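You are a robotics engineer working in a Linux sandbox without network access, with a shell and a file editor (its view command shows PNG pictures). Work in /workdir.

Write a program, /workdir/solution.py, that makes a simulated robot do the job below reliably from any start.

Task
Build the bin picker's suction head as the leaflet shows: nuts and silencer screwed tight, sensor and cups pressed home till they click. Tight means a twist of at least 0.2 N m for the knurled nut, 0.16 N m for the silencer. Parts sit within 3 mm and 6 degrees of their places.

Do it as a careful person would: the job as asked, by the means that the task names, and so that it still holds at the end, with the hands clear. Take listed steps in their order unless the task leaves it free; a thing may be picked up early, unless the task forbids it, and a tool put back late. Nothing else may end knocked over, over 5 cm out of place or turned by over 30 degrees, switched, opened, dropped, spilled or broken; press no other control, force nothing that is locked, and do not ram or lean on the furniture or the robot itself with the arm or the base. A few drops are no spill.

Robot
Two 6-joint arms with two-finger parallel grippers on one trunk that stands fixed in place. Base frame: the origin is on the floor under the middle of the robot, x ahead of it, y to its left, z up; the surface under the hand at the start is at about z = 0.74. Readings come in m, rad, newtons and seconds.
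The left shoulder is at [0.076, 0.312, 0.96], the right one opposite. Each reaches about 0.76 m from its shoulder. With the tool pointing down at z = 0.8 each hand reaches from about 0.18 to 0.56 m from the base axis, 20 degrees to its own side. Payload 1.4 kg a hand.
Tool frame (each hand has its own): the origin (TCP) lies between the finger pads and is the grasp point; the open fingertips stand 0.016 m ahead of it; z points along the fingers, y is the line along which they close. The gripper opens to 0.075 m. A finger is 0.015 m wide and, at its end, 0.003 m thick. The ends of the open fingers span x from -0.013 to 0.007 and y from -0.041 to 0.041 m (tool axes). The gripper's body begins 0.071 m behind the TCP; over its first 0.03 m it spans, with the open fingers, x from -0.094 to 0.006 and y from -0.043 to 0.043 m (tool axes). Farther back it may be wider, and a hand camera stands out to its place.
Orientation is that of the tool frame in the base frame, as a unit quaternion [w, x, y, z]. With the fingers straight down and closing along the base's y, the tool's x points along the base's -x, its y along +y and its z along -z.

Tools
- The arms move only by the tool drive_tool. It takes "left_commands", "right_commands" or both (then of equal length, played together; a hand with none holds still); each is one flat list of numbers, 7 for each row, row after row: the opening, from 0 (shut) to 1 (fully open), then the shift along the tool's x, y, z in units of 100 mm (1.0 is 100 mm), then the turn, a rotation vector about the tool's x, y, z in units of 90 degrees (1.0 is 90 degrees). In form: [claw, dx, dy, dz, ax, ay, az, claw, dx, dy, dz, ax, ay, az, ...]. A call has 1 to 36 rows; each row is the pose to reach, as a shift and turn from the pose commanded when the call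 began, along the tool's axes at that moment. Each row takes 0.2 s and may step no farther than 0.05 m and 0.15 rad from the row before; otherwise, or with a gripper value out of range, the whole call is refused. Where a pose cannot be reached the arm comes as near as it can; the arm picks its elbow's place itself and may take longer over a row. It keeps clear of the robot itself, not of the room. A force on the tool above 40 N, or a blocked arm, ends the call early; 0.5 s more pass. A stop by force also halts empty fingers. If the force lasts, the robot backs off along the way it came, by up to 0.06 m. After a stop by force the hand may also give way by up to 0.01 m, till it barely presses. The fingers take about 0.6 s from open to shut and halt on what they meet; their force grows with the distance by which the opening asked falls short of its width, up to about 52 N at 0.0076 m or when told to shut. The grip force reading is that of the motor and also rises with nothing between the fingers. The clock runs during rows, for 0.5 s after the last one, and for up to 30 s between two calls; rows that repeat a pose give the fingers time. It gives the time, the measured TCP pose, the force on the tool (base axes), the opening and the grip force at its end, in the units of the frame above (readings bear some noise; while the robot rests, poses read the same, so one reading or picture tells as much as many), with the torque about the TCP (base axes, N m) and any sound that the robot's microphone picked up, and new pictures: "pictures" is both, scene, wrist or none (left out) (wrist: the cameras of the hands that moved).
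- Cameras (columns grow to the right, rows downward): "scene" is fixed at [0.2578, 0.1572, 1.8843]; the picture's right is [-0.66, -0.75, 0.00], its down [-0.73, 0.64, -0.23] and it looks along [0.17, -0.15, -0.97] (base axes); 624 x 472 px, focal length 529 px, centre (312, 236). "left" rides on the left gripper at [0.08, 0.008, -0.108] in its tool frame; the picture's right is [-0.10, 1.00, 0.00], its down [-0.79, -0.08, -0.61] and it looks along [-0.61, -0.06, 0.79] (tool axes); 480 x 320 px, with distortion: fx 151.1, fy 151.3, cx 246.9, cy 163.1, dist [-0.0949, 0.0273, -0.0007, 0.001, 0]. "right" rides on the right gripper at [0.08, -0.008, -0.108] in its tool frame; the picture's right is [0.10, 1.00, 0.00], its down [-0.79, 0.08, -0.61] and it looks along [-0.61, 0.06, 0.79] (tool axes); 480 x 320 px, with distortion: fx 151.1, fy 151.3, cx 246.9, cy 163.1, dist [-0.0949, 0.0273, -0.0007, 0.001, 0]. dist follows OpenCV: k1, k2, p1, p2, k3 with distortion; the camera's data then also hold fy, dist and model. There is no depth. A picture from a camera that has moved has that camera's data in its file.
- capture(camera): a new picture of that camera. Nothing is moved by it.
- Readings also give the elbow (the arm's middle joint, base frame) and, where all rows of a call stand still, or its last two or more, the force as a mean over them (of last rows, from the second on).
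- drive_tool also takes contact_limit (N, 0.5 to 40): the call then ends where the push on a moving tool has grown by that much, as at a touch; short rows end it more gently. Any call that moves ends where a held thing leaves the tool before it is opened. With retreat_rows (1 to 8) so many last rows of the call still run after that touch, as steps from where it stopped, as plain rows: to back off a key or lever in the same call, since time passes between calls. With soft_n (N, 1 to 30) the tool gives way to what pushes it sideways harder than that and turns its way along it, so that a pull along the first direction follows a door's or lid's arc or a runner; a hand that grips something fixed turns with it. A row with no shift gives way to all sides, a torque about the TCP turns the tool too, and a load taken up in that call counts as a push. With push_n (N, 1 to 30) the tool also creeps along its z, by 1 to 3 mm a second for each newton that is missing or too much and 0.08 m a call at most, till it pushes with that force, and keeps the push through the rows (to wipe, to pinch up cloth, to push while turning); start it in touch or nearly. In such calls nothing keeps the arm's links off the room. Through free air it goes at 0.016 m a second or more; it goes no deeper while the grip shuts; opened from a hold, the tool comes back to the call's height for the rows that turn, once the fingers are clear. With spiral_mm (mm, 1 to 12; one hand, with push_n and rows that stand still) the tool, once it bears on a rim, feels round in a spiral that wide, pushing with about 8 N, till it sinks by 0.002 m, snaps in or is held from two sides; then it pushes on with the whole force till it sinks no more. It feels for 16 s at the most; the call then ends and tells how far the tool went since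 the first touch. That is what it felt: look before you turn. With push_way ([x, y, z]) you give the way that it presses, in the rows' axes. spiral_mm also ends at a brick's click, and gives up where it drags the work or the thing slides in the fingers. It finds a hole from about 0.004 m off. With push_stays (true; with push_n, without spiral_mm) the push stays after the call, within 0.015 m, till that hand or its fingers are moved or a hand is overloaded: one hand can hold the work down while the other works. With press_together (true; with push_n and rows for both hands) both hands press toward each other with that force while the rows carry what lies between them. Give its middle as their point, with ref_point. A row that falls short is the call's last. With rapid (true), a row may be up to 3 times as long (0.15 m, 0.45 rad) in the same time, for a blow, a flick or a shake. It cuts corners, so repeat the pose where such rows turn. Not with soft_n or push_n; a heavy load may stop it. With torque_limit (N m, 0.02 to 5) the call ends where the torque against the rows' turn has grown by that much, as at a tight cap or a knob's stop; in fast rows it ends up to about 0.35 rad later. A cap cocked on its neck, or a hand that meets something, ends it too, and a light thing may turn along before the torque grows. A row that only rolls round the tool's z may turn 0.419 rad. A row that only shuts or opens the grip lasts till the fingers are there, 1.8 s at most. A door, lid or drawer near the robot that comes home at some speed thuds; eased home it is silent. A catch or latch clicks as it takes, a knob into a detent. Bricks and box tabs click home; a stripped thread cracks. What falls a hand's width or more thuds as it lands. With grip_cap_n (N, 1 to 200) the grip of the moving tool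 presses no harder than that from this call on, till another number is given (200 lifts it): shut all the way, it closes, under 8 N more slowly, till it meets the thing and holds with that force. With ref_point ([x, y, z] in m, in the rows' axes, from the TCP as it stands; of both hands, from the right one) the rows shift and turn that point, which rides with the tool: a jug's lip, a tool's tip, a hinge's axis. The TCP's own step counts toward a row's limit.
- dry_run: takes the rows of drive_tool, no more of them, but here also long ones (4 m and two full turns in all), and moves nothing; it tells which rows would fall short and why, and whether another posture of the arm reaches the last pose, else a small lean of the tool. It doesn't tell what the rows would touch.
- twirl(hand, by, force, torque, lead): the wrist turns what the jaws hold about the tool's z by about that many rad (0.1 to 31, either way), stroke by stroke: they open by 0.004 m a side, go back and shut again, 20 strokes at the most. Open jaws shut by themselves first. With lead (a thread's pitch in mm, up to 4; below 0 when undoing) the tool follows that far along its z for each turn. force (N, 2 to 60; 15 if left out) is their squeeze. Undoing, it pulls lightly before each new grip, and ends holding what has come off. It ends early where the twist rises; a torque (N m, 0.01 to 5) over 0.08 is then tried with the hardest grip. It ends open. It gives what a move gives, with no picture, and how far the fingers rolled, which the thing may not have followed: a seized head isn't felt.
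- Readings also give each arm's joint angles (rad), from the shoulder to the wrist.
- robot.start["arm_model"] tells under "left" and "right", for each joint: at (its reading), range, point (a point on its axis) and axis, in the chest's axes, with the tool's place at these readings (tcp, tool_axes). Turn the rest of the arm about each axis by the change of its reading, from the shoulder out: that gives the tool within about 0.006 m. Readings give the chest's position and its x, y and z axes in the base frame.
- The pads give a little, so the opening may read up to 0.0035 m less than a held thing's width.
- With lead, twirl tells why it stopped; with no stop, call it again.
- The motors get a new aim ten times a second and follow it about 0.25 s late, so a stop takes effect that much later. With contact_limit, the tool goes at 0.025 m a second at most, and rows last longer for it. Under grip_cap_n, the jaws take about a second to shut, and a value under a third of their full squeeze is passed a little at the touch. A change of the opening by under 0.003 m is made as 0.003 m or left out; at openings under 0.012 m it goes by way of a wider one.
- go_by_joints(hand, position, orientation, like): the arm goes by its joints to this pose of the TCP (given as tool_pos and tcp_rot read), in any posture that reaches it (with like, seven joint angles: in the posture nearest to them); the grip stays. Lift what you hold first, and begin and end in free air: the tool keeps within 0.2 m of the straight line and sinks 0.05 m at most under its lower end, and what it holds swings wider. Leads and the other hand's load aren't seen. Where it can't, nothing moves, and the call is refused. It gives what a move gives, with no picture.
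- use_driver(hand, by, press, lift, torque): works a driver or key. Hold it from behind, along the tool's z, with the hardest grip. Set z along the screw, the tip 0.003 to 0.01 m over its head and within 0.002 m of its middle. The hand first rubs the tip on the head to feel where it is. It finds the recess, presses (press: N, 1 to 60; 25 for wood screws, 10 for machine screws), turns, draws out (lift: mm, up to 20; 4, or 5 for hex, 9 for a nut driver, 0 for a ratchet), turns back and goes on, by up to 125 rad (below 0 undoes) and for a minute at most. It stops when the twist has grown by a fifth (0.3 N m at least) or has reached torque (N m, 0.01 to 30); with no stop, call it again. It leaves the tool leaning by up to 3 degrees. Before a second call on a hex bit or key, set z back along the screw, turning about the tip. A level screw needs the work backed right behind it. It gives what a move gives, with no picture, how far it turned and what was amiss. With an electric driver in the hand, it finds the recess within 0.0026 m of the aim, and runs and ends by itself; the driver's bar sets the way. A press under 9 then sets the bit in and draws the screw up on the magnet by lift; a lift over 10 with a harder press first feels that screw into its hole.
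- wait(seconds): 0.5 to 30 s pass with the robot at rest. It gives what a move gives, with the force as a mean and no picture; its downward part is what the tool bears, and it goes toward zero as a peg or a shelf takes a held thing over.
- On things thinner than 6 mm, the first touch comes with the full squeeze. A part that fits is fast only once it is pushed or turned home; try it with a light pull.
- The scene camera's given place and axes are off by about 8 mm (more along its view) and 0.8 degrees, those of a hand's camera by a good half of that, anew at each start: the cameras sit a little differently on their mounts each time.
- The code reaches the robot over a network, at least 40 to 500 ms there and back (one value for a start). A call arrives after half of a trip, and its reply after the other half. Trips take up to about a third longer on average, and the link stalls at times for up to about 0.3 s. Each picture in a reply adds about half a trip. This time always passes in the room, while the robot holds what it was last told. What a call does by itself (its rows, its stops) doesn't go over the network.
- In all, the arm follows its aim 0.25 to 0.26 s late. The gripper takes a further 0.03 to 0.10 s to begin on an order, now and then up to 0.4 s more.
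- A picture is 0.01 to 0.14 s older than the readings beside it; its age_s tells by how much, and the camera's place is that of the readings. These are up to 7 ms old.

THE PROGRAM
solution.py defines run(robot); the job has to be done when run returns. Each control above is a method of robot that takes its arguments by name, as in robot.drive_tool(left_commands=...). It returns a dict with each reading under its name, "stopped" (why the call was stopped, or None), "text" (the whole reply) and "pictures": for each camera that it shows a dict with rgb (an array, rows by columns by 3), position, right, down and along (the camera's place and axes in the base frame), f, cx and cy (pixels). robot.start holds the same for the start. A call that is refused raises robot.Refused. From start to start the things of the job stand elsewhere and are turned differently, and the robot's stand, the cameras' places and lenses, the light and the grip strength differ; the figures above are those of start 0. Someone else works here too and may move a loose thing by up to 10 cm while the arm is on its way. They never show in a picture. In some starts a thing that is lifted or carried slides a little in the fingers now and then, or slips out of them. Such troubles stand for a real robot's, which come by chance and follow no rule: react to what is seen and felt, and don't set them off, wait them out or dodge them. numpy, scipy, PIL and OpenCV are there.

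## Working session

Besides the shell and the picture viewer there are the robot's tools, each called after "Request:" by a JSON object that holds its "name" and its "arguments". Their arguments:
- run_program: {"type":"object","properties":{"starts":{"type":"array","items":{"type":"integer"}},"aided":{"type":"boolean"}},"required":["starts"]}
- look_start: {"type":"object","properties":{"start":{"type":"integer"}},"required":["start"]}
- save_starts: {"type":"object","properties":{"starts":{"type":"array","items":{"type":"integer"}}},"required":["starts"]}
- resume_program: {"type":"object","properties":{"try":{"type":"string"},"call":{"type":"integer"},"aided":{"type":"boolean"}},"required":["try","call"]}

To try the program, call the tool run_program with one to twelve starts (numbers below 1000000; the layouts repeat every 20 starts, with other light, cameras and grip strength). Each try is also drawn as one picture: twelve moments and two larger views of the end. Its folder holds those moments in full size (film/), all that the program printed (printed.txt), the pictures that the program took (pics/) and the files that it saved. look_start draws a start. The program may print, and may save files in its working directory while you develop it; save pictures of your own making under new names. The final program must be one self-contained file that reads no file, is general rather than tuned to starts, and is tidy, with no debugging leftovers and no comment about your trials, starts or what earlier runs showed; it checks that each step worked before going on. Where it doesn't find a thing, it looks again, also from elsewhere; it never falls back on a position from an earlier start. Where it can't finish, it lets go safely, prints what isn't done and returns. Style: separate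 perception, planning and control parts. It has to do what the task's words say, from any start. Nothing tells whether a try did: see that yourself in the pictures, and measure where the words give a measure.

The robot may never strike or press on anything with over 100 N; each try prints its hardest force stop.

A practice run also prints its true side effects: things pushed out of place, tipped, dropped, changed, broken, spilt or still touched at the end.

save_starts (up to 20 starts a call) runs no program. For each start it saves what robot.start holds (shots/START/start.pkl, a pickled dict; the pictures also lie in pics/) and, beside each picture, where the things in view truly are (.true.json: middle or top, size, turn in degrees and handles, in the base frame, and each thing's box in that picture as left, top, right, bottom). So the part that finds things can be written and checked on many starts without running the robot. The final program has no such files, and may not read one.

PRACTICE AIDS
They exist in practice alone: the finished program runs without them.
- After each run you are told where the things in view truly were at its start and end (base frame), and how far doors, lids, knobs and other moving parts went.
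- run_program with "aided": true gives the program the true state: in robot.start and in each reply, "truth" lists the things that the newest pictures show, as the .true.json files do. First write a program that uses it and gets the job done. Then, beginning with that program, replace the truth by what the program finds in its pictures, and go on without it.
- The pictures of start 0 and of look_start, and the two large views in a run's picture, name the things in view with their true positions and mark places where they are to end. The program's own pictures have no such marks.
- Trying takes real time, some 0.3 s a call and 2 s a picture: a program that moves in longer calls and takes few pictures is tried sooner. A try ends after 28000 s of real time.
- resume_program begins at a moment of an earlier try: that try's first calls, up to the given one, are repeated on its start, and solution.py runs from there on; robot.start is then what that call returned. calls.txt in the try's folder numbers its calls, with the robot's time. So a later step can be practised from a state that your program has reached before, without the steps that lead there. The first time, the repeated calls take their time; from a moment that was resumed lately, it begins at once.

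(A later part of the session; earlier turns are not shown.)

```bash
cd /workdir; ls -la . dev runs; cat dev/base0.py; cat dev/geo.py
```

```text
.:
total 60
drwxr-xr-x  8 agent agent 4096 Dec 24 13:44 .
drwxr-xr-x 22 root  root  4096 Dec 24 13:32 ..
-rw-r--r--  1 agent agent  308 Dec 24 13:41 crop.py
drwxr-xr-x  2 agent agent 4096 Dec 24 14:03 dev
-rw-r--r--  1 agent agent 2350 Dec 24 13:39 kin.py
-rw-r--r--  1 agent agent  775 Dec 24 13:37 mont.py
drwxr-xr-x  2 agent agent 4096 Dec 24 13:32 pics
drwxr-xr-x  5 agent agent 4096 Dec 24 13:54 runs
-rw-r--r--  1 agent agent 1870 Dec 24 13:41 sc.py
-rw-r--r--  1 agent agent  857 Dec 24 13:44 sheet.py
drwxr-xr-x 22 agent agent 4096 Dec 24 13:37 shots
-rw-r--r--  1 agent agent 3845 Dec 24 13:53 solution.py
drwxr-xr-x  3 agent agent 4096 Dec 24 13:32 start0
-rw-r--r--  1 agent agent  549 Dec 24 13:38 tr.py
drwxr-xr-x  2 agent agent 4096 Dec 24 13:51 v

dev:
total 91920
drwxr-xr-x 2 agent agent     4096 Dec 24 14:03 .
drwxr-xr-x 8 agent agent     4096 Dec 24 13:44 ..
-rw-r--r-- 1 agent agent      343 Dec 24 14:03 F.pkl
-rw-r--r-- 1 agent agent 22163400 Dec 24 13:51 S0.pkl
-rw-r--r-- 1 agent agent 20839643 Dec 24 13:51 S1.pkl
-rw-r--r-- 1 agent agent 20295864 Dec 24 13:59 S1b.pkl
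-rw-r--r-- 1 agent agent 30746831 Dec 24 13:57 S2.pkl
-rw-r--r-- 1 agent agent     1055 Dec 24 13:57 an2.py
-rw-r--r-- 1 agent agent     3069 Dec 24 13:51 ba.py
-rw-r--r-- 1 agent agent      531 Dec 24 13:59 ba2.py
-rw-r--r-- 1 agent agent     1872 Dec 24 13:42 base0.py
-rw-r--r-- 1 agent agent     2757 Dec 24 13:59 fing.py
-rw-r--r-- 1 agent agent     3052 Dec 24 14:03 fing2.py
-rw-r--r-- 1 agent agent      570 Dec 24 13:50 fit0.py
-rw-r--r-- 1 agent agent     7698 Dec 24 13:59 geo.py
-rw-r--r-- 1 agent agent     1918 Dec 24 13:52 kcal.py
-rw-r--r-- 1 agent agent     2445 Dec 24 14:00 kcal2.py
-rw-r--r-- 1 agent agent     4588 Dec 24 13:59 model0.py
-rw-r--r-- 1 agent agent     1773 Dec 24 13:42 x1.py
-rw-r--r-- 1 agent agent     1973 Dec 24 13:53 x2.py

runs:
total 20
drwxr-xr-x 5 agent agent 4096 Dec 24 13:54 .
drwxr-xr-x 8 agent agent 4096 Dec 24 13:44 ..
drwxr-xr-x 3 agent agent 4096 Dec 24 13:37 002_start1
drwxr-xr-x 4 agent agent 4096 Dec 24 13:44 003_start10
drwxr-xr-x 4 agent agent 4096 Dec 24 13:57 004_start15
import numpy as np, pickle, time, os
from scipy.spatial.transform import Rotation as Rot
def rv(v): return Rot.from_rotvec(v).as_matrix()
def lg(R): return Rot.from_matrix(R).as_rotvec()
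def quat(q): return Rot.from_quat([q[1],q[2],q[3],q[0]]).as_matrix()
def tool(psi,th):
    return rv([0,0,np.radians(psi)])@rv([0,-np.radians(th),0])@np.diag([-1.,1,-1])
LOG=[]
class Bot:
    def __init__(s,robot):
        s.r=robot;s.last=robot.start;s.claw={'left':1.,'right':1.}
        s.cmd={h:s.pose(h) for h in('left','right')}
        LOG.append(('start',{},robot.start,None))
    def pose(s,h): return np.array(s.last[h+'_tool_pos']),quat(s.last[h+'_tcp_rot'])
    def call(s,name,tag='',**kw):
        t=time.time()
        r=getattr(s.r,name)(**kw)
        if 'left_tool_pos' in r: s.last=r
        LOG.append((name+':'+tag,kw,r,{h:(c[0].copy(),c[1].copy()) for h,c in s.cmd.items()},time.time()-t))
        return r
    def rows(s,h,poses,claws=None,tag='',**kw):
        p0,R0=s.cmd[h];out=[]
        for i,(p,R) in enumerate(poses):
            out+=[float(s.claw[h] if claws is None else claws[i])]+list(R0.T@(p-p0)*10)+list(lg(R0.T@R)/(np.pi/2))
        if claws is not None: s.claw[h]=claws[-1]
        s.cmd[h]=(np.array(poses[-1][0]),poses[-1][1])
        return s.call('drive_tool',tag,**{h+'_commands':[float(x) for x in out]},**kw)
    def line(s,a,b,step=0.03,turn=0.12):
        w=lg(a[1].T@b[1]);n=int(max(1,np.ceil(np.linalg.norm(b[0]-a[0])/step),np.ceil(np.linalg.norm(w)/turn)))
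        return [(a[0]+(b[0]-a[0])*k/n,a[1]@rv(w*k/n)) for k in range(1,n+1)]
    def go(s,h,p,R,hold=2,**kw):
        b=(np.array(p,float),R)
        return s.rows(h,s.line(s.cmd[h],b)+[b]*hold,**kw)
    def err(s,h):
        p,R=s.pose(h);c=s.cmd[h]
        return np.round((p-c[0])*1e3,1),np.round(np.degrees(lg(R@c[1].T)),2)
def save(): pickle.dump(LOG,open('log.pkl','wb'))
import numpy as np, cv2, pickle
from scipy.spatial import ConvexHull
from scipy.optimize import least_squares
from scipy.spatial.transform import Rotation as Rot
np.set_printoptions(precision=4,suppress=True,linewidth=220)
def rv(v): return cv2.Rodrigues(np.asarray(v,float))[0]
def lg(R): return Rot.from_matrix(R).as_rotvec()
def quat(q): return Rot.from_quat([q[1],q[2],q[3],q[0]]).as_matrix()
TINT=dict(blue=(-1,0,1),red=(1,-1.4,0),white=(0,0,1),green=(-1,1,0),yellow=(0,1,-1),dark=(-1,0,0),brass=(1,0,-1),hole=(-.3,-.5,-.7),bright=(.3,.4,.4),grey=(-1,0,1),lit=(1,0,0))
def project(cam,Q):
    z=np.maximum(Q[:,2],1e-4);x=Q[:,0]/z;y=Q[:,1]/z;r=x*x+y*y
    ok=(Q[:,2]>0.015)&(r<4.5);r=np.minimum(r,9)
    k1,k2,p1,p2,k3=cam.get('dist',np.zeros(5))
    g=1+r*(k1+r*(k2+r*k3))
    u=(x*g+2*p1*x*y+p2*(r+2*x*x))*cam['f']+cam['cx'];v=(y*g+p1*(r+2*y*y)+2*p2*x*y)*cam.get('fy',cam['f'])+cam['cy']
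    h,w=cam['rgb'].shape[:2]
    return np.c_[u,v],ok&(u>3)&(u<w-4)&(v>3)&(v<h-4)
def hull(P):
    return np.unique(np.round(ConvexHull(P).equations,7),axis=0)
class Block:
    def __init__(s,lo,hi,tint=None,crease=None,skip=''):
        s.lo,s.hi=np.array(lo,float),np.array(hi,float);s.tint=tint;s.crease=crease;s.skip=skip
        s.planes=np.r_[np.c_[np.eye(3),-s.hi],np.c_[-np.eye(3),s.lo]]
    def edges(s,eye,n=None):
        out=[]
        if not s.tint and not s.crease: return out
        I=np.eye(3)
        for a in range(3):
            b,c=(a+1)%3,(a+2)%3
            m=int(max(2,round((s.hi[a]-s.lo[a])/0.02+0.3)*4))
            m=[8,40,3][a]
            for sb in(-1,1):
                for sc in(-1,1):
                    p=s.lo.copy();p[b]=s.hi[b] if sb>0 else s.lo[b];p[c]=s.hi[c] if sc>0 else s.lo[c]
                    fb,fc=(eye[b]-p[b])*sb>0,(eye[c]-p[c])*sc>0
                    P=p+np.outer((np.arange(m)+.5)/m*(s.hi[a]-s.lo[a]),I[a])
                    top=a!=2 and p[2]==s.hi[2]
                    sil=fb!=fc and s.tint is not None and (top or 'low' not in s.skip)
                    out.append((P,np.tile(I[a],(m,1)),np.tile(sb*I[b]+sc*I[c],(m,1)),s.tint or 'dark',np.full(m,sil)))
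                    if s.crease and top:
                        out.append((P,np.tile(I[a],(m,1)),np.tile((sb*I[b]+sc*I[c])*[1,1,-1],(m,1)),s.crease,np.full(m,fb and fc)))
        return out
class Round:
    def __init__(s,x,y,z0,z1,r0,r1=None,tint=None,foot=False,cap=True,n=20):
        s.c=np.array([x,y,0.]);s.z0,s.z1,s.r0,s.r1=z0,z1,r0,r0 if r1 is None else r1;s.tint=tint;s.foot=foot;s.cap=cap;s.n=n
        a=np.arange(16)*np.pi/8;U=np.c_[np.cos(a),np.sin(a)];k=(s.r0-s.r1)/(z1-z0)
        Pl=np.c_[U,np.full(16,k),-(U@[x,y])-s.r0*0.99-k*z0]/np.hypot(1,k)
        s.planes=np.r_[Pl,[[0,0,1,-z1],[0,0,-1,z0]]]
    def edges(s,eye):
        if not s.tint: return []
        a=(np.arange(s.n)+.5)*2*np.pi/s.n;U=np.c_[np.cos(a),np.sin(a),0*a];T=np.c_[-U[:,1],U[:,0],0*a];Z=np.array([0,0,1.])
        k=(s.r0-s.r1)/(s.z1-s.z0);e=eye-s.c;out=[]
        for z,r,up,use in((s.z1,s.r1,1,s.cap),(s.z0,s.r0,-1,s.foot)):
            if not use: continue
            P=U*r+Z*z;side=((e-P)*(U+k*Z)).sum(1)>0
            out.append((P+s.c,T,U+up*Z+k*Z*0,s.tint,side!=((e[2]-z)*up>0)))
        d=np.hypot(e[0],e[1]);q=(s.r0-k*(e[2]-s.z0))/d;m=5
        for sg in(-1,1):
            b=np.arctan2(e[1],e[0])+sg*np.arccos(np.clip(q,-1,1));u=np.array([np.cos(b),np.sin(b),0]);t=(np.arange(m)+.5)/m
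            A=u*s.r0+Z*s.z0;B=u*s.r1+Z*s.z1
            out.append((s.c+A+np.outer(t,B-A),np.tile((B-A)/np.linalg.norm(B-A),(m,1)),np.tile(u,(m,1)),s.tint,np.full(m,abs(q)<1)))
        return out
class Ring:
    planes=None
    def __init__(s,x,y,z,r,tint,inward=False,n=20,side=False):
        s.c=np.array([x,y,z]);s.r=r;s.tint=tint;s.sg=-1 if inward else 1;s.n=n;s.side=side
    def edges(s,eye):
        a=(np.arange(s.n)+.5)*2*np.pi/s.n;U=np.c_[np.cos(a),np.sin(a),0*a];P=s.c+U*s.r
        if s.side: return [(P,np.c_[-U[:,1],U[:,0],0*a],np.tile([0,0,s.side],(s.n,1)),s.tint,((eye-P)*U).sum(1)>0.25*np.linalg.norm((eye-P)[:,:2],axis=1))]
        return [(P,np.c_[-U[:,1],U[:,0],0*a],U*s.sg,s.tint,np.full(s.n,eye[2]>s.c[2]))]
class Line:
    planes=None
    def __init__(s,a,b,out,tint,n): s.a,s.b,s.o,s.tint,s.n=np.array(a,float),np.array(b,float),out,tint,n
    def edges(s,eye):
        t=(np.arange(s.n)+.5)/s.n;d=s.b-s.a
        return [(s.a+np.outer(t,d),np.tile(d/np.linalg.norm(d),(s.n,1)),np.tile(s.o,(s.n,1)),s.tint,np.ones(s.n,bool))]
class Hull:
    def __init__(s,P): s.planes=hull(np.array(P,float))
    def edges(s,eye): return []
def samples(parts,R,t,eye):
    e=R.T@(eye-t);E=[x for p in parts for x in p.edges(e)]
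    if not E: return np.zeros((0,3)),np.zeros((0,3)),np.zeros((0,3)),np.zeros((0,3)),np.zeros(0,bool)
    return np.vstack([x[0] for x in E])@R.T+t,np.vstack([x[1] for x in E])@R.T,np.vstack([x[2] for x in E])@R.T,np.vstack([np.tile(TINT[x[3]],(len(x[0]),1)) for x in E]),np.concatenate([x[4] for x in E])
def hidden(bodies,eye,P):
    h=np.zeros(len(P),bool)
    for parts,R,t in bodies:
        e=R.T@(eye-t);D=(P-eye)@R;L=np.linalg.norm(D,axis=1)
        for p in parts:
            if p.planes is None: continue
            a=p.planes[:,:3]@e+p.planes[:,3]+0.0003;b=D@p.planes[:,:3].T
            with np.errstate(all='ignore'): q=-a/b
            t0=np.where(b<0,q,0).max(1);t1=np.where(b>0,q,9).min(1)
            h|=(t0<t1)&(t0<1-0.001/L)&(t1>0)
    return h
def find_edges(img,uv,nrm,tint,rng,thr=7):
    st=0.25 if rng<=3 else 0.5
    s=np.arange(-rng-1,rng+1.01,st);tan=nrm[:,::-1]*[1,-1]
    prof=0
    for o in(-.6,0,.6):
        X=(uv[:,None]+s[None,:,None]*nrm[:,None]+o*tan[:,None]).astype(np.float32)
        prof=prof+(cv2.remap(img,X[...,0],X[...,1],cv2.INTER_CUBIC,borderMode=cv2.BORDER_REPLICATE)*tint[:,None]).sum(2)/3
    k=int(round(0.75/st));g=(prof[:,:-2*k]-prof[:,2*k:])/(2*k*st);s=s[k:-k]
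    pk=(g[:,1:-1]>=g[:,:-2])&(g[:,1:-1]>g[:,2:])
    sc=np.where(pk,g[:,1:-1],0)*np.exp(-0.5*(s[1:-1]/rng)**2)
    j=sc.argmax(1)+1;i=np.arange(len(j));a,b,c=g[i,j-1],g[i,j],g[i,j+1]
    off=s[j]+st*np.clip(0.5*(a-c)/np.minimum(a-2*b+c,-1e-6),-1,1)
    return off,b*(sc.max(1)>0)
def measure(cam,Rc,c,bodies,rng,use=None):
    img=cam['rgb'].astype(np.float32);out=[]
    for bi,(parts,R,t) in enumerate(bodies):
        if use is not None and bi not in use: continue
        P,T,N,W,ok=samples(parts,R,t,c)
        if not len(P): continue
        uv,o=project(cam,(P-c)@Rc);idx=np.flatnonzero(ok&o)
        if not len(idx): continue
        idx=idx[~hidden(bodies,c,P[idx])]
        if not len(idx): continue
        P,T,N,W,uv=P[idx],T[idx],N[idx],W[idx],uv[idx]
        tt=project(cam,(P+1e-4*T-c)@Rc)[0]-uv;nn=project(cam,(P+1e-4*N-c)@Rc)[0]-uv
        n=tt[:,::-1]*[1,-1];n/=np.linalg.norm(n,axis=1)[:,None]+1e-12;n*=np.sign((n*nn).sum(1)+1e-15)[:,None]
        off,g=find_edges(img,uv,n,W,rng)
        out.append(dict(b=bi,idx=idx,P=P,uv=uv,n=n,off=off,g=g,q=uv+n*off[:,None]))
    return out
def draw(cam,M,s=4,box=None,flip=True):
    im=cv2.resize(cam['rgb'],None,fx=s,fy=s,interpolation=cv2.INTER_CUBIC)
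    im=np.clip(270*(im/255.)**0.75,0,255).astype(np.uint8)
    for m in M:
        for u,q,g in zip(m['uv'],m['q'],m['g']):
            a=tuple(int(round(x)) for x in((u+.5)*s-.5));b=tuple(int(round(x)) for x in((q+.5)*s-.5))
            if g>7: cv2.line(im,a,b,(255,0,255),1);cv2.circle(im,a,1,(0,255,0),-1)
            else: cv2.circle(im,a,1,(0,255,255),-1)
    if flip: im=im[::-1,::-1]
    if box: im=im[box[1]*s:box[3]*s,box[0]*s:box[2]*s]
    return np.ascontiguousarray(im[:,:,::-1])
def campose(cam):
    return Rot.from_matrix(np.array([cam['right'],cam['down'],cam['along']]).T).as_matrix(),np.array(cam['position'],float)
```

```bash
cd /workdir; cat dev/model0.py; cat dev/fing.py; cat dev/fing2.py; cat kin.py
```

```text
from geo import *
G0=dict(mx=.566,my=.05,mw=.028,ml=.182,mz0=.034,mz1=.064,pr=.0103,p1=.02,p2=.06,sy=.16,sr=.0103,sty=.103,str=.004,stz=.036,poy=.16,por=.011,poz=.006,pob=.0075,
 bw=.05,bl=.085,bz=.005,gh=.011,gs=.0055,gy=.103,plz=.030,pls=.005,nr=.0045,nh=.008,nz=.003,
 rx=.476,ry=-.285,rw=.022,rl=.13,rz=.004,r2w=.014,r2l=.121,r2z=.014,fcap=.003,scap=.006,sred=.0055,
 cx=.476,cy=.385,cw=.024,cl=.118,cz=.005,lr=.018,smr=.0135,cupz=.040,lz=.034,lr0=.012,smr0=.009,
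 gx=.581,gyy=-.305,px=.581,pyy=.405,nutr=.014,nutz0=.004,nuti=.008,silr=.016,silt=.012,fr=.009,nozr=.0065,senr=.009,gw=.028,gl=.12,pw=.028,pl=.12)
def finger(sg,w,m=0.0):
    prof=[(.016,-.005,.003),(-.024,-.033,.016),(-.046,-.055,.021),(-.066,-.092,.023)]
    out=[]
    for a,b in zip(prof,prof[1:]):
        out.append(Hull([(x,sg*(w/2+y),z+(m if z>0 else 0)) for z,xb,th in(a,b) for x in(xb-m,.007+m) for y in(-m,th+m)]))
    return out
def gripper(w,m=0.002):
    return finger(1,w,m)+finger(-1,w,m)+[Block((-.096,-.047,-.2),(.008,.047,-.06))]
def world(G,truth):
    g=type('g',(),G);I=np.eye(3);B={}
    at=lambda x,y:(I,np.array([x,y,.74]))
    B['man']=([Block((-g.mw,-g.ml,g.mz0),(g.mw,g.ml,g.mz1),'blue')]+[Ring(0,y,g.mz1,g.pr,'hole') for y in(-g.p2,-g.p1,g.p1,g.p2)]+[Ring(0,-g.sy,g.mz1,g.sr,'hole')]+
        [Round(0,y,g.mz1,g.mz1+g.stz,g.str,tint='lit',foot=True,n=8) for y in(-g.sty,g.sty)]+[Round(0,g.poy,g.mz1,g.mz1+g.poz,g.por,tint='brass'),Ring(0,g.poy,g.mz1+g.poz,g.pob,'dark'),
        Block((-g.bw,-g.bl,0),(g.bw,g.bl,g.bz),'white',skip='low'),Round(0,0,0,g.mz0,.03),Block((-.008,g.ml,.04),(.008,g.ml+.024,.056))],*at(g.mx,g.my))
    B['gasket']=([Block((-g.gw,-g.gl,.014),(g.gw,g.gl,.018),'red')]+[Ring(0,y,.018,g.gh,'dark') for y in(-g.p2,-g.p1,g.p1,g.p2)]+[Ring(0,y,.018,g.gs,'dark',n=12) for y in(-g.gy,g.gy)],*at(g.gx,g.gyy))
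    B['plate']=([Block((-g.pw,-g.pl,.014),(g.pw,g.pl,g.plz),'white')]+[Ring(0,y,g.plz,g.pls,'hole',n=12) for y in(-g.gy,g.gy)]+[p for y in(-g.p2,-g.p1,g.p1,g.p2) for p in(Round(0,y,g.plz,.044,g.nr,tint='brass',n=8),Round(0,y,g.plz,g.plz+g.nz,g.nh,tint='brass',foot=True,n=12))],*at(g.px,g.pyy))
    B['rack']=([Block((-g.rw,-g.rl,0),(g.rw,g.rl,g.rz),'dark'),Block((-g.r2w,-g.r2l,g.rz),(g.r2w,g.r2l,g.r2z),'dark','bright',skip='low')],*at(g.rx,g.ry))
    B['tray']=([Block((-g.cw,-g.cl,0),(g.cw,g.cl,g.cz),'dark')],*at(g.cx,g.cy))
    for i,t in enumerate(truth):
        n=t['name'];x,y,_=t['centre']
        if n=='filter cartridge': P=[Round(0,0,g.r2z,.03-g.fcap,g.fr,tint='white',cap=False,foot=True),Ring(0,0,.03-g.fcap,g.fr,'white',side=1),Round(0,0,.03-g.fcap,.03,g.fr,tint='dark')]
        elif n=='ejector nozzle': P=[Round(0,0,g.r2z,.044,g.nozr,tint='brass',n=12)]
        elif n=='proximity sensor': P=[Round(0,0,g.r2z,.048-g.scap,.009),Round(0,0,.048-g.scap,.048,g.senr,tint='yellow'),Ring(0,0,.048-g.scap,g.senr,'yellow',side=-1),Ring(0,0,.048,g.sred,'yellow',True,n=12)]
        elif n=='large suction cup': P=[Round(0,0,g.lz,g.cupz,g.lr0,g.lr,tint='green'),Round(0,0,.018,g.lz,.016),Round(0,0,.006,.018,.009)]
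        elif n=='small suction cup': P=[Round(0,0,g.lz,g.cupz,g.smr0,g.smr,tint='yellow'),Round(0,0,.018,g.lz,.012),Round(0,0,.006,.018,.009)]
        elif n=='knurled nut': P=[Round(0,0,g.nutz0,.016,g.nutr,tint='grey',foot=True),Ring(0,0,.016,g.nuti,'brass',n=12)]
        elif n=='silencer': P=[Round(0,0,0,.036,g.silr,tint='dark',foot=True),Ring(0,0,.036,g.silt,'brass')]
        else: continue
        B[f'{n}{i}']=(P,*at(x,y))
    return B
def move(Rc,c,x):
    return Rc@rv(x[3:6]),c+Rc@x[:3]
def fitcam(cam,Rc,c,bodies,rngs,occ=None,sig=(.01,.08)):
    R0,c0=Rc,c
    for rng in rngs:
        bs=bodies+([(occ[0],Rc@occ[1],c+Rc@occ[2])] if occ else [])
        M=measure(cam,Rc,c,bs,rng)
        P,q,n,g=[np.concatenate([m[k] for m in M]) for k in('P','q','n','g')]
        w=np.clip((g-6)/20,0,1)
        def res(x):
            R,t=move(Rc,c,x)
            return np.r_[((project(cam,(P-t)@R)[0]-q)*n).sum(1)*w,(t-c0)/sig[0]*rng,lg(R0.T@R)/sig[1]*rng]
        s=least_squares(res,np.zeros(6),loss='cauchy',f_scale=max(.3,rng/5),x_scale=[.001]*3+[.005]*3)
        Rc,c=move(Rc,c,s.x)
    return Rc,c,M,np.median(np.abs(s.fun[:-6][w>0.5]/w[w>0.5]))
def shots(path):
    L=pickle.load(open(path,'rb'));out=[]
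    for i,e in enumerate(L):
        r=e[2]
        for h,cam in r.get('pictures',{}).items():
            if h!='scene' and h+'_tool_pos' in r:
                out.append(dict(i=i,h=h,cam=cam,p=np.array(r[h+'_tool_pos']),R=quat(r[h+'_tcp_rot']),w=r[h+'_width'],q=np.array(r[h+'_joint angles']),r=r,cmd=e[3]))
    return L,out
from model0 import *
ZO=[.014,.006,-.004,-.016,-.03];ZI=[.0145,.004,-.012,-.03]
F0=dict(o0=.003,o1=.005,o2=.008,o3=.013,o4=.018,i0=-.006,i1=-.013,i2=-.024,i3=-.039,tip=.016)
def fparts(F,w):
    out=[]
    for sg in(-1,1):
        O=[(.007,sg*(w/2+F[f'o{k}']),z) for k,z in enumerate(ZO)]
        I=[(F[f'i{k}'],sg*w/2,z) for k,z in enumerate(ZI)]
        out+=[Line(a,b,(0,sg,0),'dark',5) for a,b in zip(O,O[1:])]
        out+=[Line(a,b,(0,-sg,0),'dark',5) for a,b in zip(I,I[1:])]
        out+=[Line((.006,sg*(w/2+.0005),F['tip']),(.006,sg*(w/2+.002),F['tip']),(0,0,1),'dark',2)]
    return [(out,np.eye(3),np.zeros(3))]
if __name__=='__main__':
    S=[]
    for i in range(20):
        r=pickle.load(open(f'../shots/{i}/start.pkl','rb'))
        for h in('left','right'):
            Rc,c=campose(r['pictures'][h]);R=quat(r[h+'_tcp_rot']);p=np.array(r[h+'_tool_pos'])
            S.append(dict(cam=r['pictures'][h],R=R.T@Rc,c0=R.T@(c-p),c=R.T@(c-p),w=r[h+'_width'],h=h,i=i))
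    print(S[0]['R'],S[0]['c0'],S[1]['R'],S[1]['c0'],S[6]['c0'],S[9]['c0'])
    F=dict(F0);keys=list(F)
    for it,rng in enumerate([10,8,5,3,2,2,2,1.5]):
        D=[]
        for s in S:
            m=measure(s['cam'],s['R'],s['c'],fparts(F,s['w']),rng)[0];s['M']=[m];D.append(m)
        def res(x,k):
            s,m=S[k],D[k];G={a:F[a]+v for a,v in zip(keys,x[3:])}
            P=samples(*fparts(G,s['w'])[0],s['c'])[0][m['idx']]
            return ((project(s['cam'],(P-s['c']-x[:3])@s['R'])[0]-m['q'])*m['n']).sum(1)
        n=len(keys);r=[];J=[];w0=[]
        for k in range(len(S)):
            a=res(np.zeros(3+n),k);j=np.array([(res(e*1e-5,k)-a)/1e-5 for e in np.eye(3+n)]).T
            Jk=np.zeros((len(a),n+3*len(S)));Jk[:,:n]=j[:,3:];Jk[:,n+3*k:n+3*k+3]=j[:,:3];r.append(a);J.append(Jk);w0.append(np.clip((D[k]['g']-6)/20,0,1))
        r,J,w0=np.concatenate(r),np.vstack(J),np.concatenate(w0)
        pr=np.r_[np.full(n,.3/.003 if it>1 else 1e5),np.full(3*len(S),.3/.004)]**2;x0=np.r_[[F0[k]-F[k] for k in keys],np.concatenate([s['c0']-s['c'] for s in S])]
        pr[n-1]=1e10
        x=np.zeros(J.shape[1])
        for _ in range(10):
            w=w0/(1+((r+J@x)/max(.3,rng/4))**2);x=np.linalg.solve((J.T*w)@J+np.diag(pr),-(J.T*w)@r+pr*x0)
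        for k,v in zip(keys,x):F[k]+=v
        for k,s in enumerate(S): s['c']=s['c']+x[n+3*k:n+3*k+3]
        print(rng,np.median(np.abs(r+J@x)[w0>.5]))
    print({k:round(float(v),5) for k,v in F.items()})
    d=np.array([s['R'].T@(s['c']-s['c0']) for s in S])*1e3;print(d.mean(0),d.std(0),np.abs(d).max(0));print(d[[20,21,31]])
    cv2.imwrite('../v/c.png',np.vstack([np.hstack([draw(S[k]['cam'],S[k]['M'],5,(160,120,330,190)) for k in ks]) for ks in((0,1),(6,7),(20,21),(36,37))]))
    pickle.dump(F,open('F.pkl','wb'))
from model0 import *
ZO=[.014,.006,-.004,-.016,-.03];ZI=[.0145,.004,-.012,-.03]
F0=dict(o0=.003,o1=.005,o2=.008,o3=.013,o4=.018,i0=-.006,i1=-.013,i2=-.024,i3=-.039,tip=.016)
def fparts(F,w):
    out=[]
    for sg in(-1,1):
        O=[(.007,sg*(w/2+F[f'o{k}']),z) for k,z in enumerate(ZO)]
        I=[(F[f'i{k}'],sg*w/2,z) for k,z in enumerate(ZI)]
        out+=[Line(a,b,(0,sg,0),'dark',5) for a,b in zip(O,O[1:])]
        out+=[Line(a,b,(0,-sg,0),'dark',5) for a,b in zip(I,I[1:])]
        out+=[Line((.006,sg*(w/2+.0005),F['tip']),(.006,sg*(w/2+.002),F['tip']),(0,0,1),'dark',2)]
    return [(out,np.eye(3),np.zeros(3))]
if __name__=='__main__':
    S=[]
    for i in range(20):
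        r=pickle.load(open(f'../shots/{i}/start.pkl','rb'))
        for h in('left','right'):
            Rc,c=campose(r['pictures'][h]);R=quat(r[h+'_tcp_rot']);p=np.array(r[h+'_tool_pos'])
            S.append(dict(cam=r['pictures'][h],R=R.T@Rc,c0=R.T@(c-p),c=R.T@(c-p),w=r[h+'_width'],h=h,i=i))
    for k,s in enumerate(S): s['g']=k
    L,SA=shots('../runs/003_start10/log.pkl')
    for a in SA:
        if a['h']=='left' and a['i'] in(32,33,34,36):
            for rep in range(8 if a['i'] in(33,34) else 3): S.append(dict(S[20],cam=a['cam'],w=a['w']))
    print(S[0]['R'],S[0]['c0'],S[1]['R'],S[1]['c0'],S[6]['c0'],S[9]['c0'])
    F=dict(F0);keys=list(F)
    for it,rng in enumerate([10,8,5,3,2,2,2,2,2,2,1.5]):
        D=[]
        for s in S:
            m=measure(s['cam'],s['R'],s['c'],fparts(F,s['w']),rng)[0];s['M']=[m];D.append(m)
        def res(x,k):
            s,m=S[k],D[k];G={a:F[a]+v for a,v in zip(keys,x[3:])}
            P=samples(*fparts(G,s['w'])[0],s['c'])[0][m['idx']]
            return ((project(s['cam'],(P-s['c']-x[:3])@s['R'])[0]-m['q'])*m['n']).sum(1)
        n=len(keys);r=[];J=[];w0=[]
        for k in range(len(S)):
            a=res(np.zeros(3+n),k);j=np.array([(res(e*1e-5,k)-a)/1e-5 for e in np.eye(3+n)]).T
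            Jk=np.zeros((len(a),n+3*len(S)));Jk[:,:n]=j[:,3:];gk=S[k]['g'];Jk[:,n+3*gk:n+3*gk+3]=j[:,:3];r.append(a);J.append(Jk);w0.append(np.clip((D[k]['g']-6)/20,0,1))
        r,J,w0=np.concatenate(r),np.vstack(J),np.concatenate(w0)
        pr=np.r_[np.full(n,.3/.003 if it>1 else 1e5),np.full(3*len(S),.3/.005)]**2;x0=np.r_[[F0[k]-F[k] for k in keys],np.concatenate([s['c0']-s['c'] for s in S])]
        pr[n-1]=1e10
        x=np.zeros(J.shape[1])
        for _ in range(10):
            w=w0/(1+((r+J@x)/max(.3,rng/4))**2);x=np.linalg.solve((J.T*w)@J+np.diag(pr),-(J.T*w)@r+pr*x0)
        for k,v in zip(keys,x):F[k]+=v
        for k,s in enumerate(S): s['c']=s['c']+x[n+3*s['g']:n+3*s['g']+3]
        print(rng,np.median(np.abs(r+J@x)[w0>.5]))
    print({k:round(float(v),5) for k,v in F.items()})
    d=np.array([s['R'].T@(s['c']-s['c0']) for s in S[:40]])*1e3;print(d.mean(0),d.std(0),np.abs(d).max(0));print(d[[20,21,31]])
    cv2.imwrite('../v/c.png',np.vstack([np.hstack([draw(S[k]['cam'],S[k]['M'],5,(160,120,330,190)) for k in ks]) for ks in((0,1),(6,7),(20,21),(36,37))]))
    pickle.dump(F,open('F.pkl','wb'))
import numpy as np, pickle
from scipy.spatial.transform import Rotation as Rot
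def rv(v): return Rot.from_rotvec(v).as_matrix()
def lg(R): return Rot.from_matrix(R).as_rotvec()
IDX=[0,1,3,4,5,6]
class Kin:
    def __init__(s,m,chest):
        s.at=np.array(m['at'])[IDX]; s.rng=np.array(m['range'])[IDX]
        s.pt=np.array(m['point'])[IDX]+chest; s.ax=np.array(m['axis'])[IDX]; s.ax/=np.linalg.norm(s.ax,axis=1)[:,None]
        s.p=np.array(m['tcp'])+chest; s.R=Rot.from_matrix(np.array(m['tool_axes']).T).as_matrix()
    def fk(s,q,jac=False):
        R=np.eye(3);t=np.zeros(3);A=[];P=[]
        for i in range(6):
            A.append(R@s.ax[i]);P.append(R@s.pt[i]+t)
            Ri=rv(s.ax[i]*(q[i]-s.at[i]))
            t=t+R@(s.pt[i]-Ri@s.pt[i]);R=R@Ri
        p=R@s.p+t;Rt=R@s.R
        if jac:
            A=np.array(A);P=np.array(P)
            return p,Rt,np.vstack([np.cross(A,p-P).T,A.T]),P
        return p,Rt
    def ik(s,p,R,q0,it=60):
        q=np.array(q0,float)
        for k in range(it):
            pc,Rc,J,_=s.fk(q,True)
            e=np.r_[p-pc,0.2*lg(R@Rc.T)];J=J*np.r_[1,1,1,.2,.2,.2][:,None]
            if np.linalg.norm(e)<1e-5:break
            d=np.linalg.solve(J.T@J+1e-4*np.eye(6),J.T@e)
            d*=min(1,0.4/np.abs(d).max())
            q=np.clip(q+d,s.rng[:,0],s.rng[:,1])
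        return q,np.linalg.norm(e)
def tool(psi,th):
    R0=np.diag([-1.,1,-1])
    return rv([0,0,np.radians(psi)])@rv([0,-np.radians(th),0])@R0
if __name__=='__main__':
    S=pickle.load(open('shots/0/start.pkl','rb'))
    K={h:Kin(S['arm_model'][h],np.array(S['chest position'])) for h in('left','right')}
    k=K['left']
    np.set_printoptions(precision=4,suppress=True,linewidth=200)
    p,R,J,P=k.fk([0,0,np.pi/2,0,np.pi/2,0],True);print(p,R,P,J[3:].T,sep='\n')
    # max radial reach as function of relative heading and tilt
    for z in (0.75,0.83):
      print('z',z)
      for th in (-45,-35,-25,-15,0,15,25,35,45,55):
        row=[]
        for dpsi in (0,20,40,60,80,100,110,120,130,140):
            best=0;q=np.array([0,0.6,1.2,1.0,1.57,-np.radians(min(dpsi,110))*1.0])
            for r in np.arange(0.36,0.8,0.005):
                qq,e=k.ik(np.array([0.06+r,0.3,z]),tool(dpsi,th),q,40)
                if e<2e-4: best=r;q=qq
                elif best: break
            row.append(best)
        print(th,np.array(row))
```

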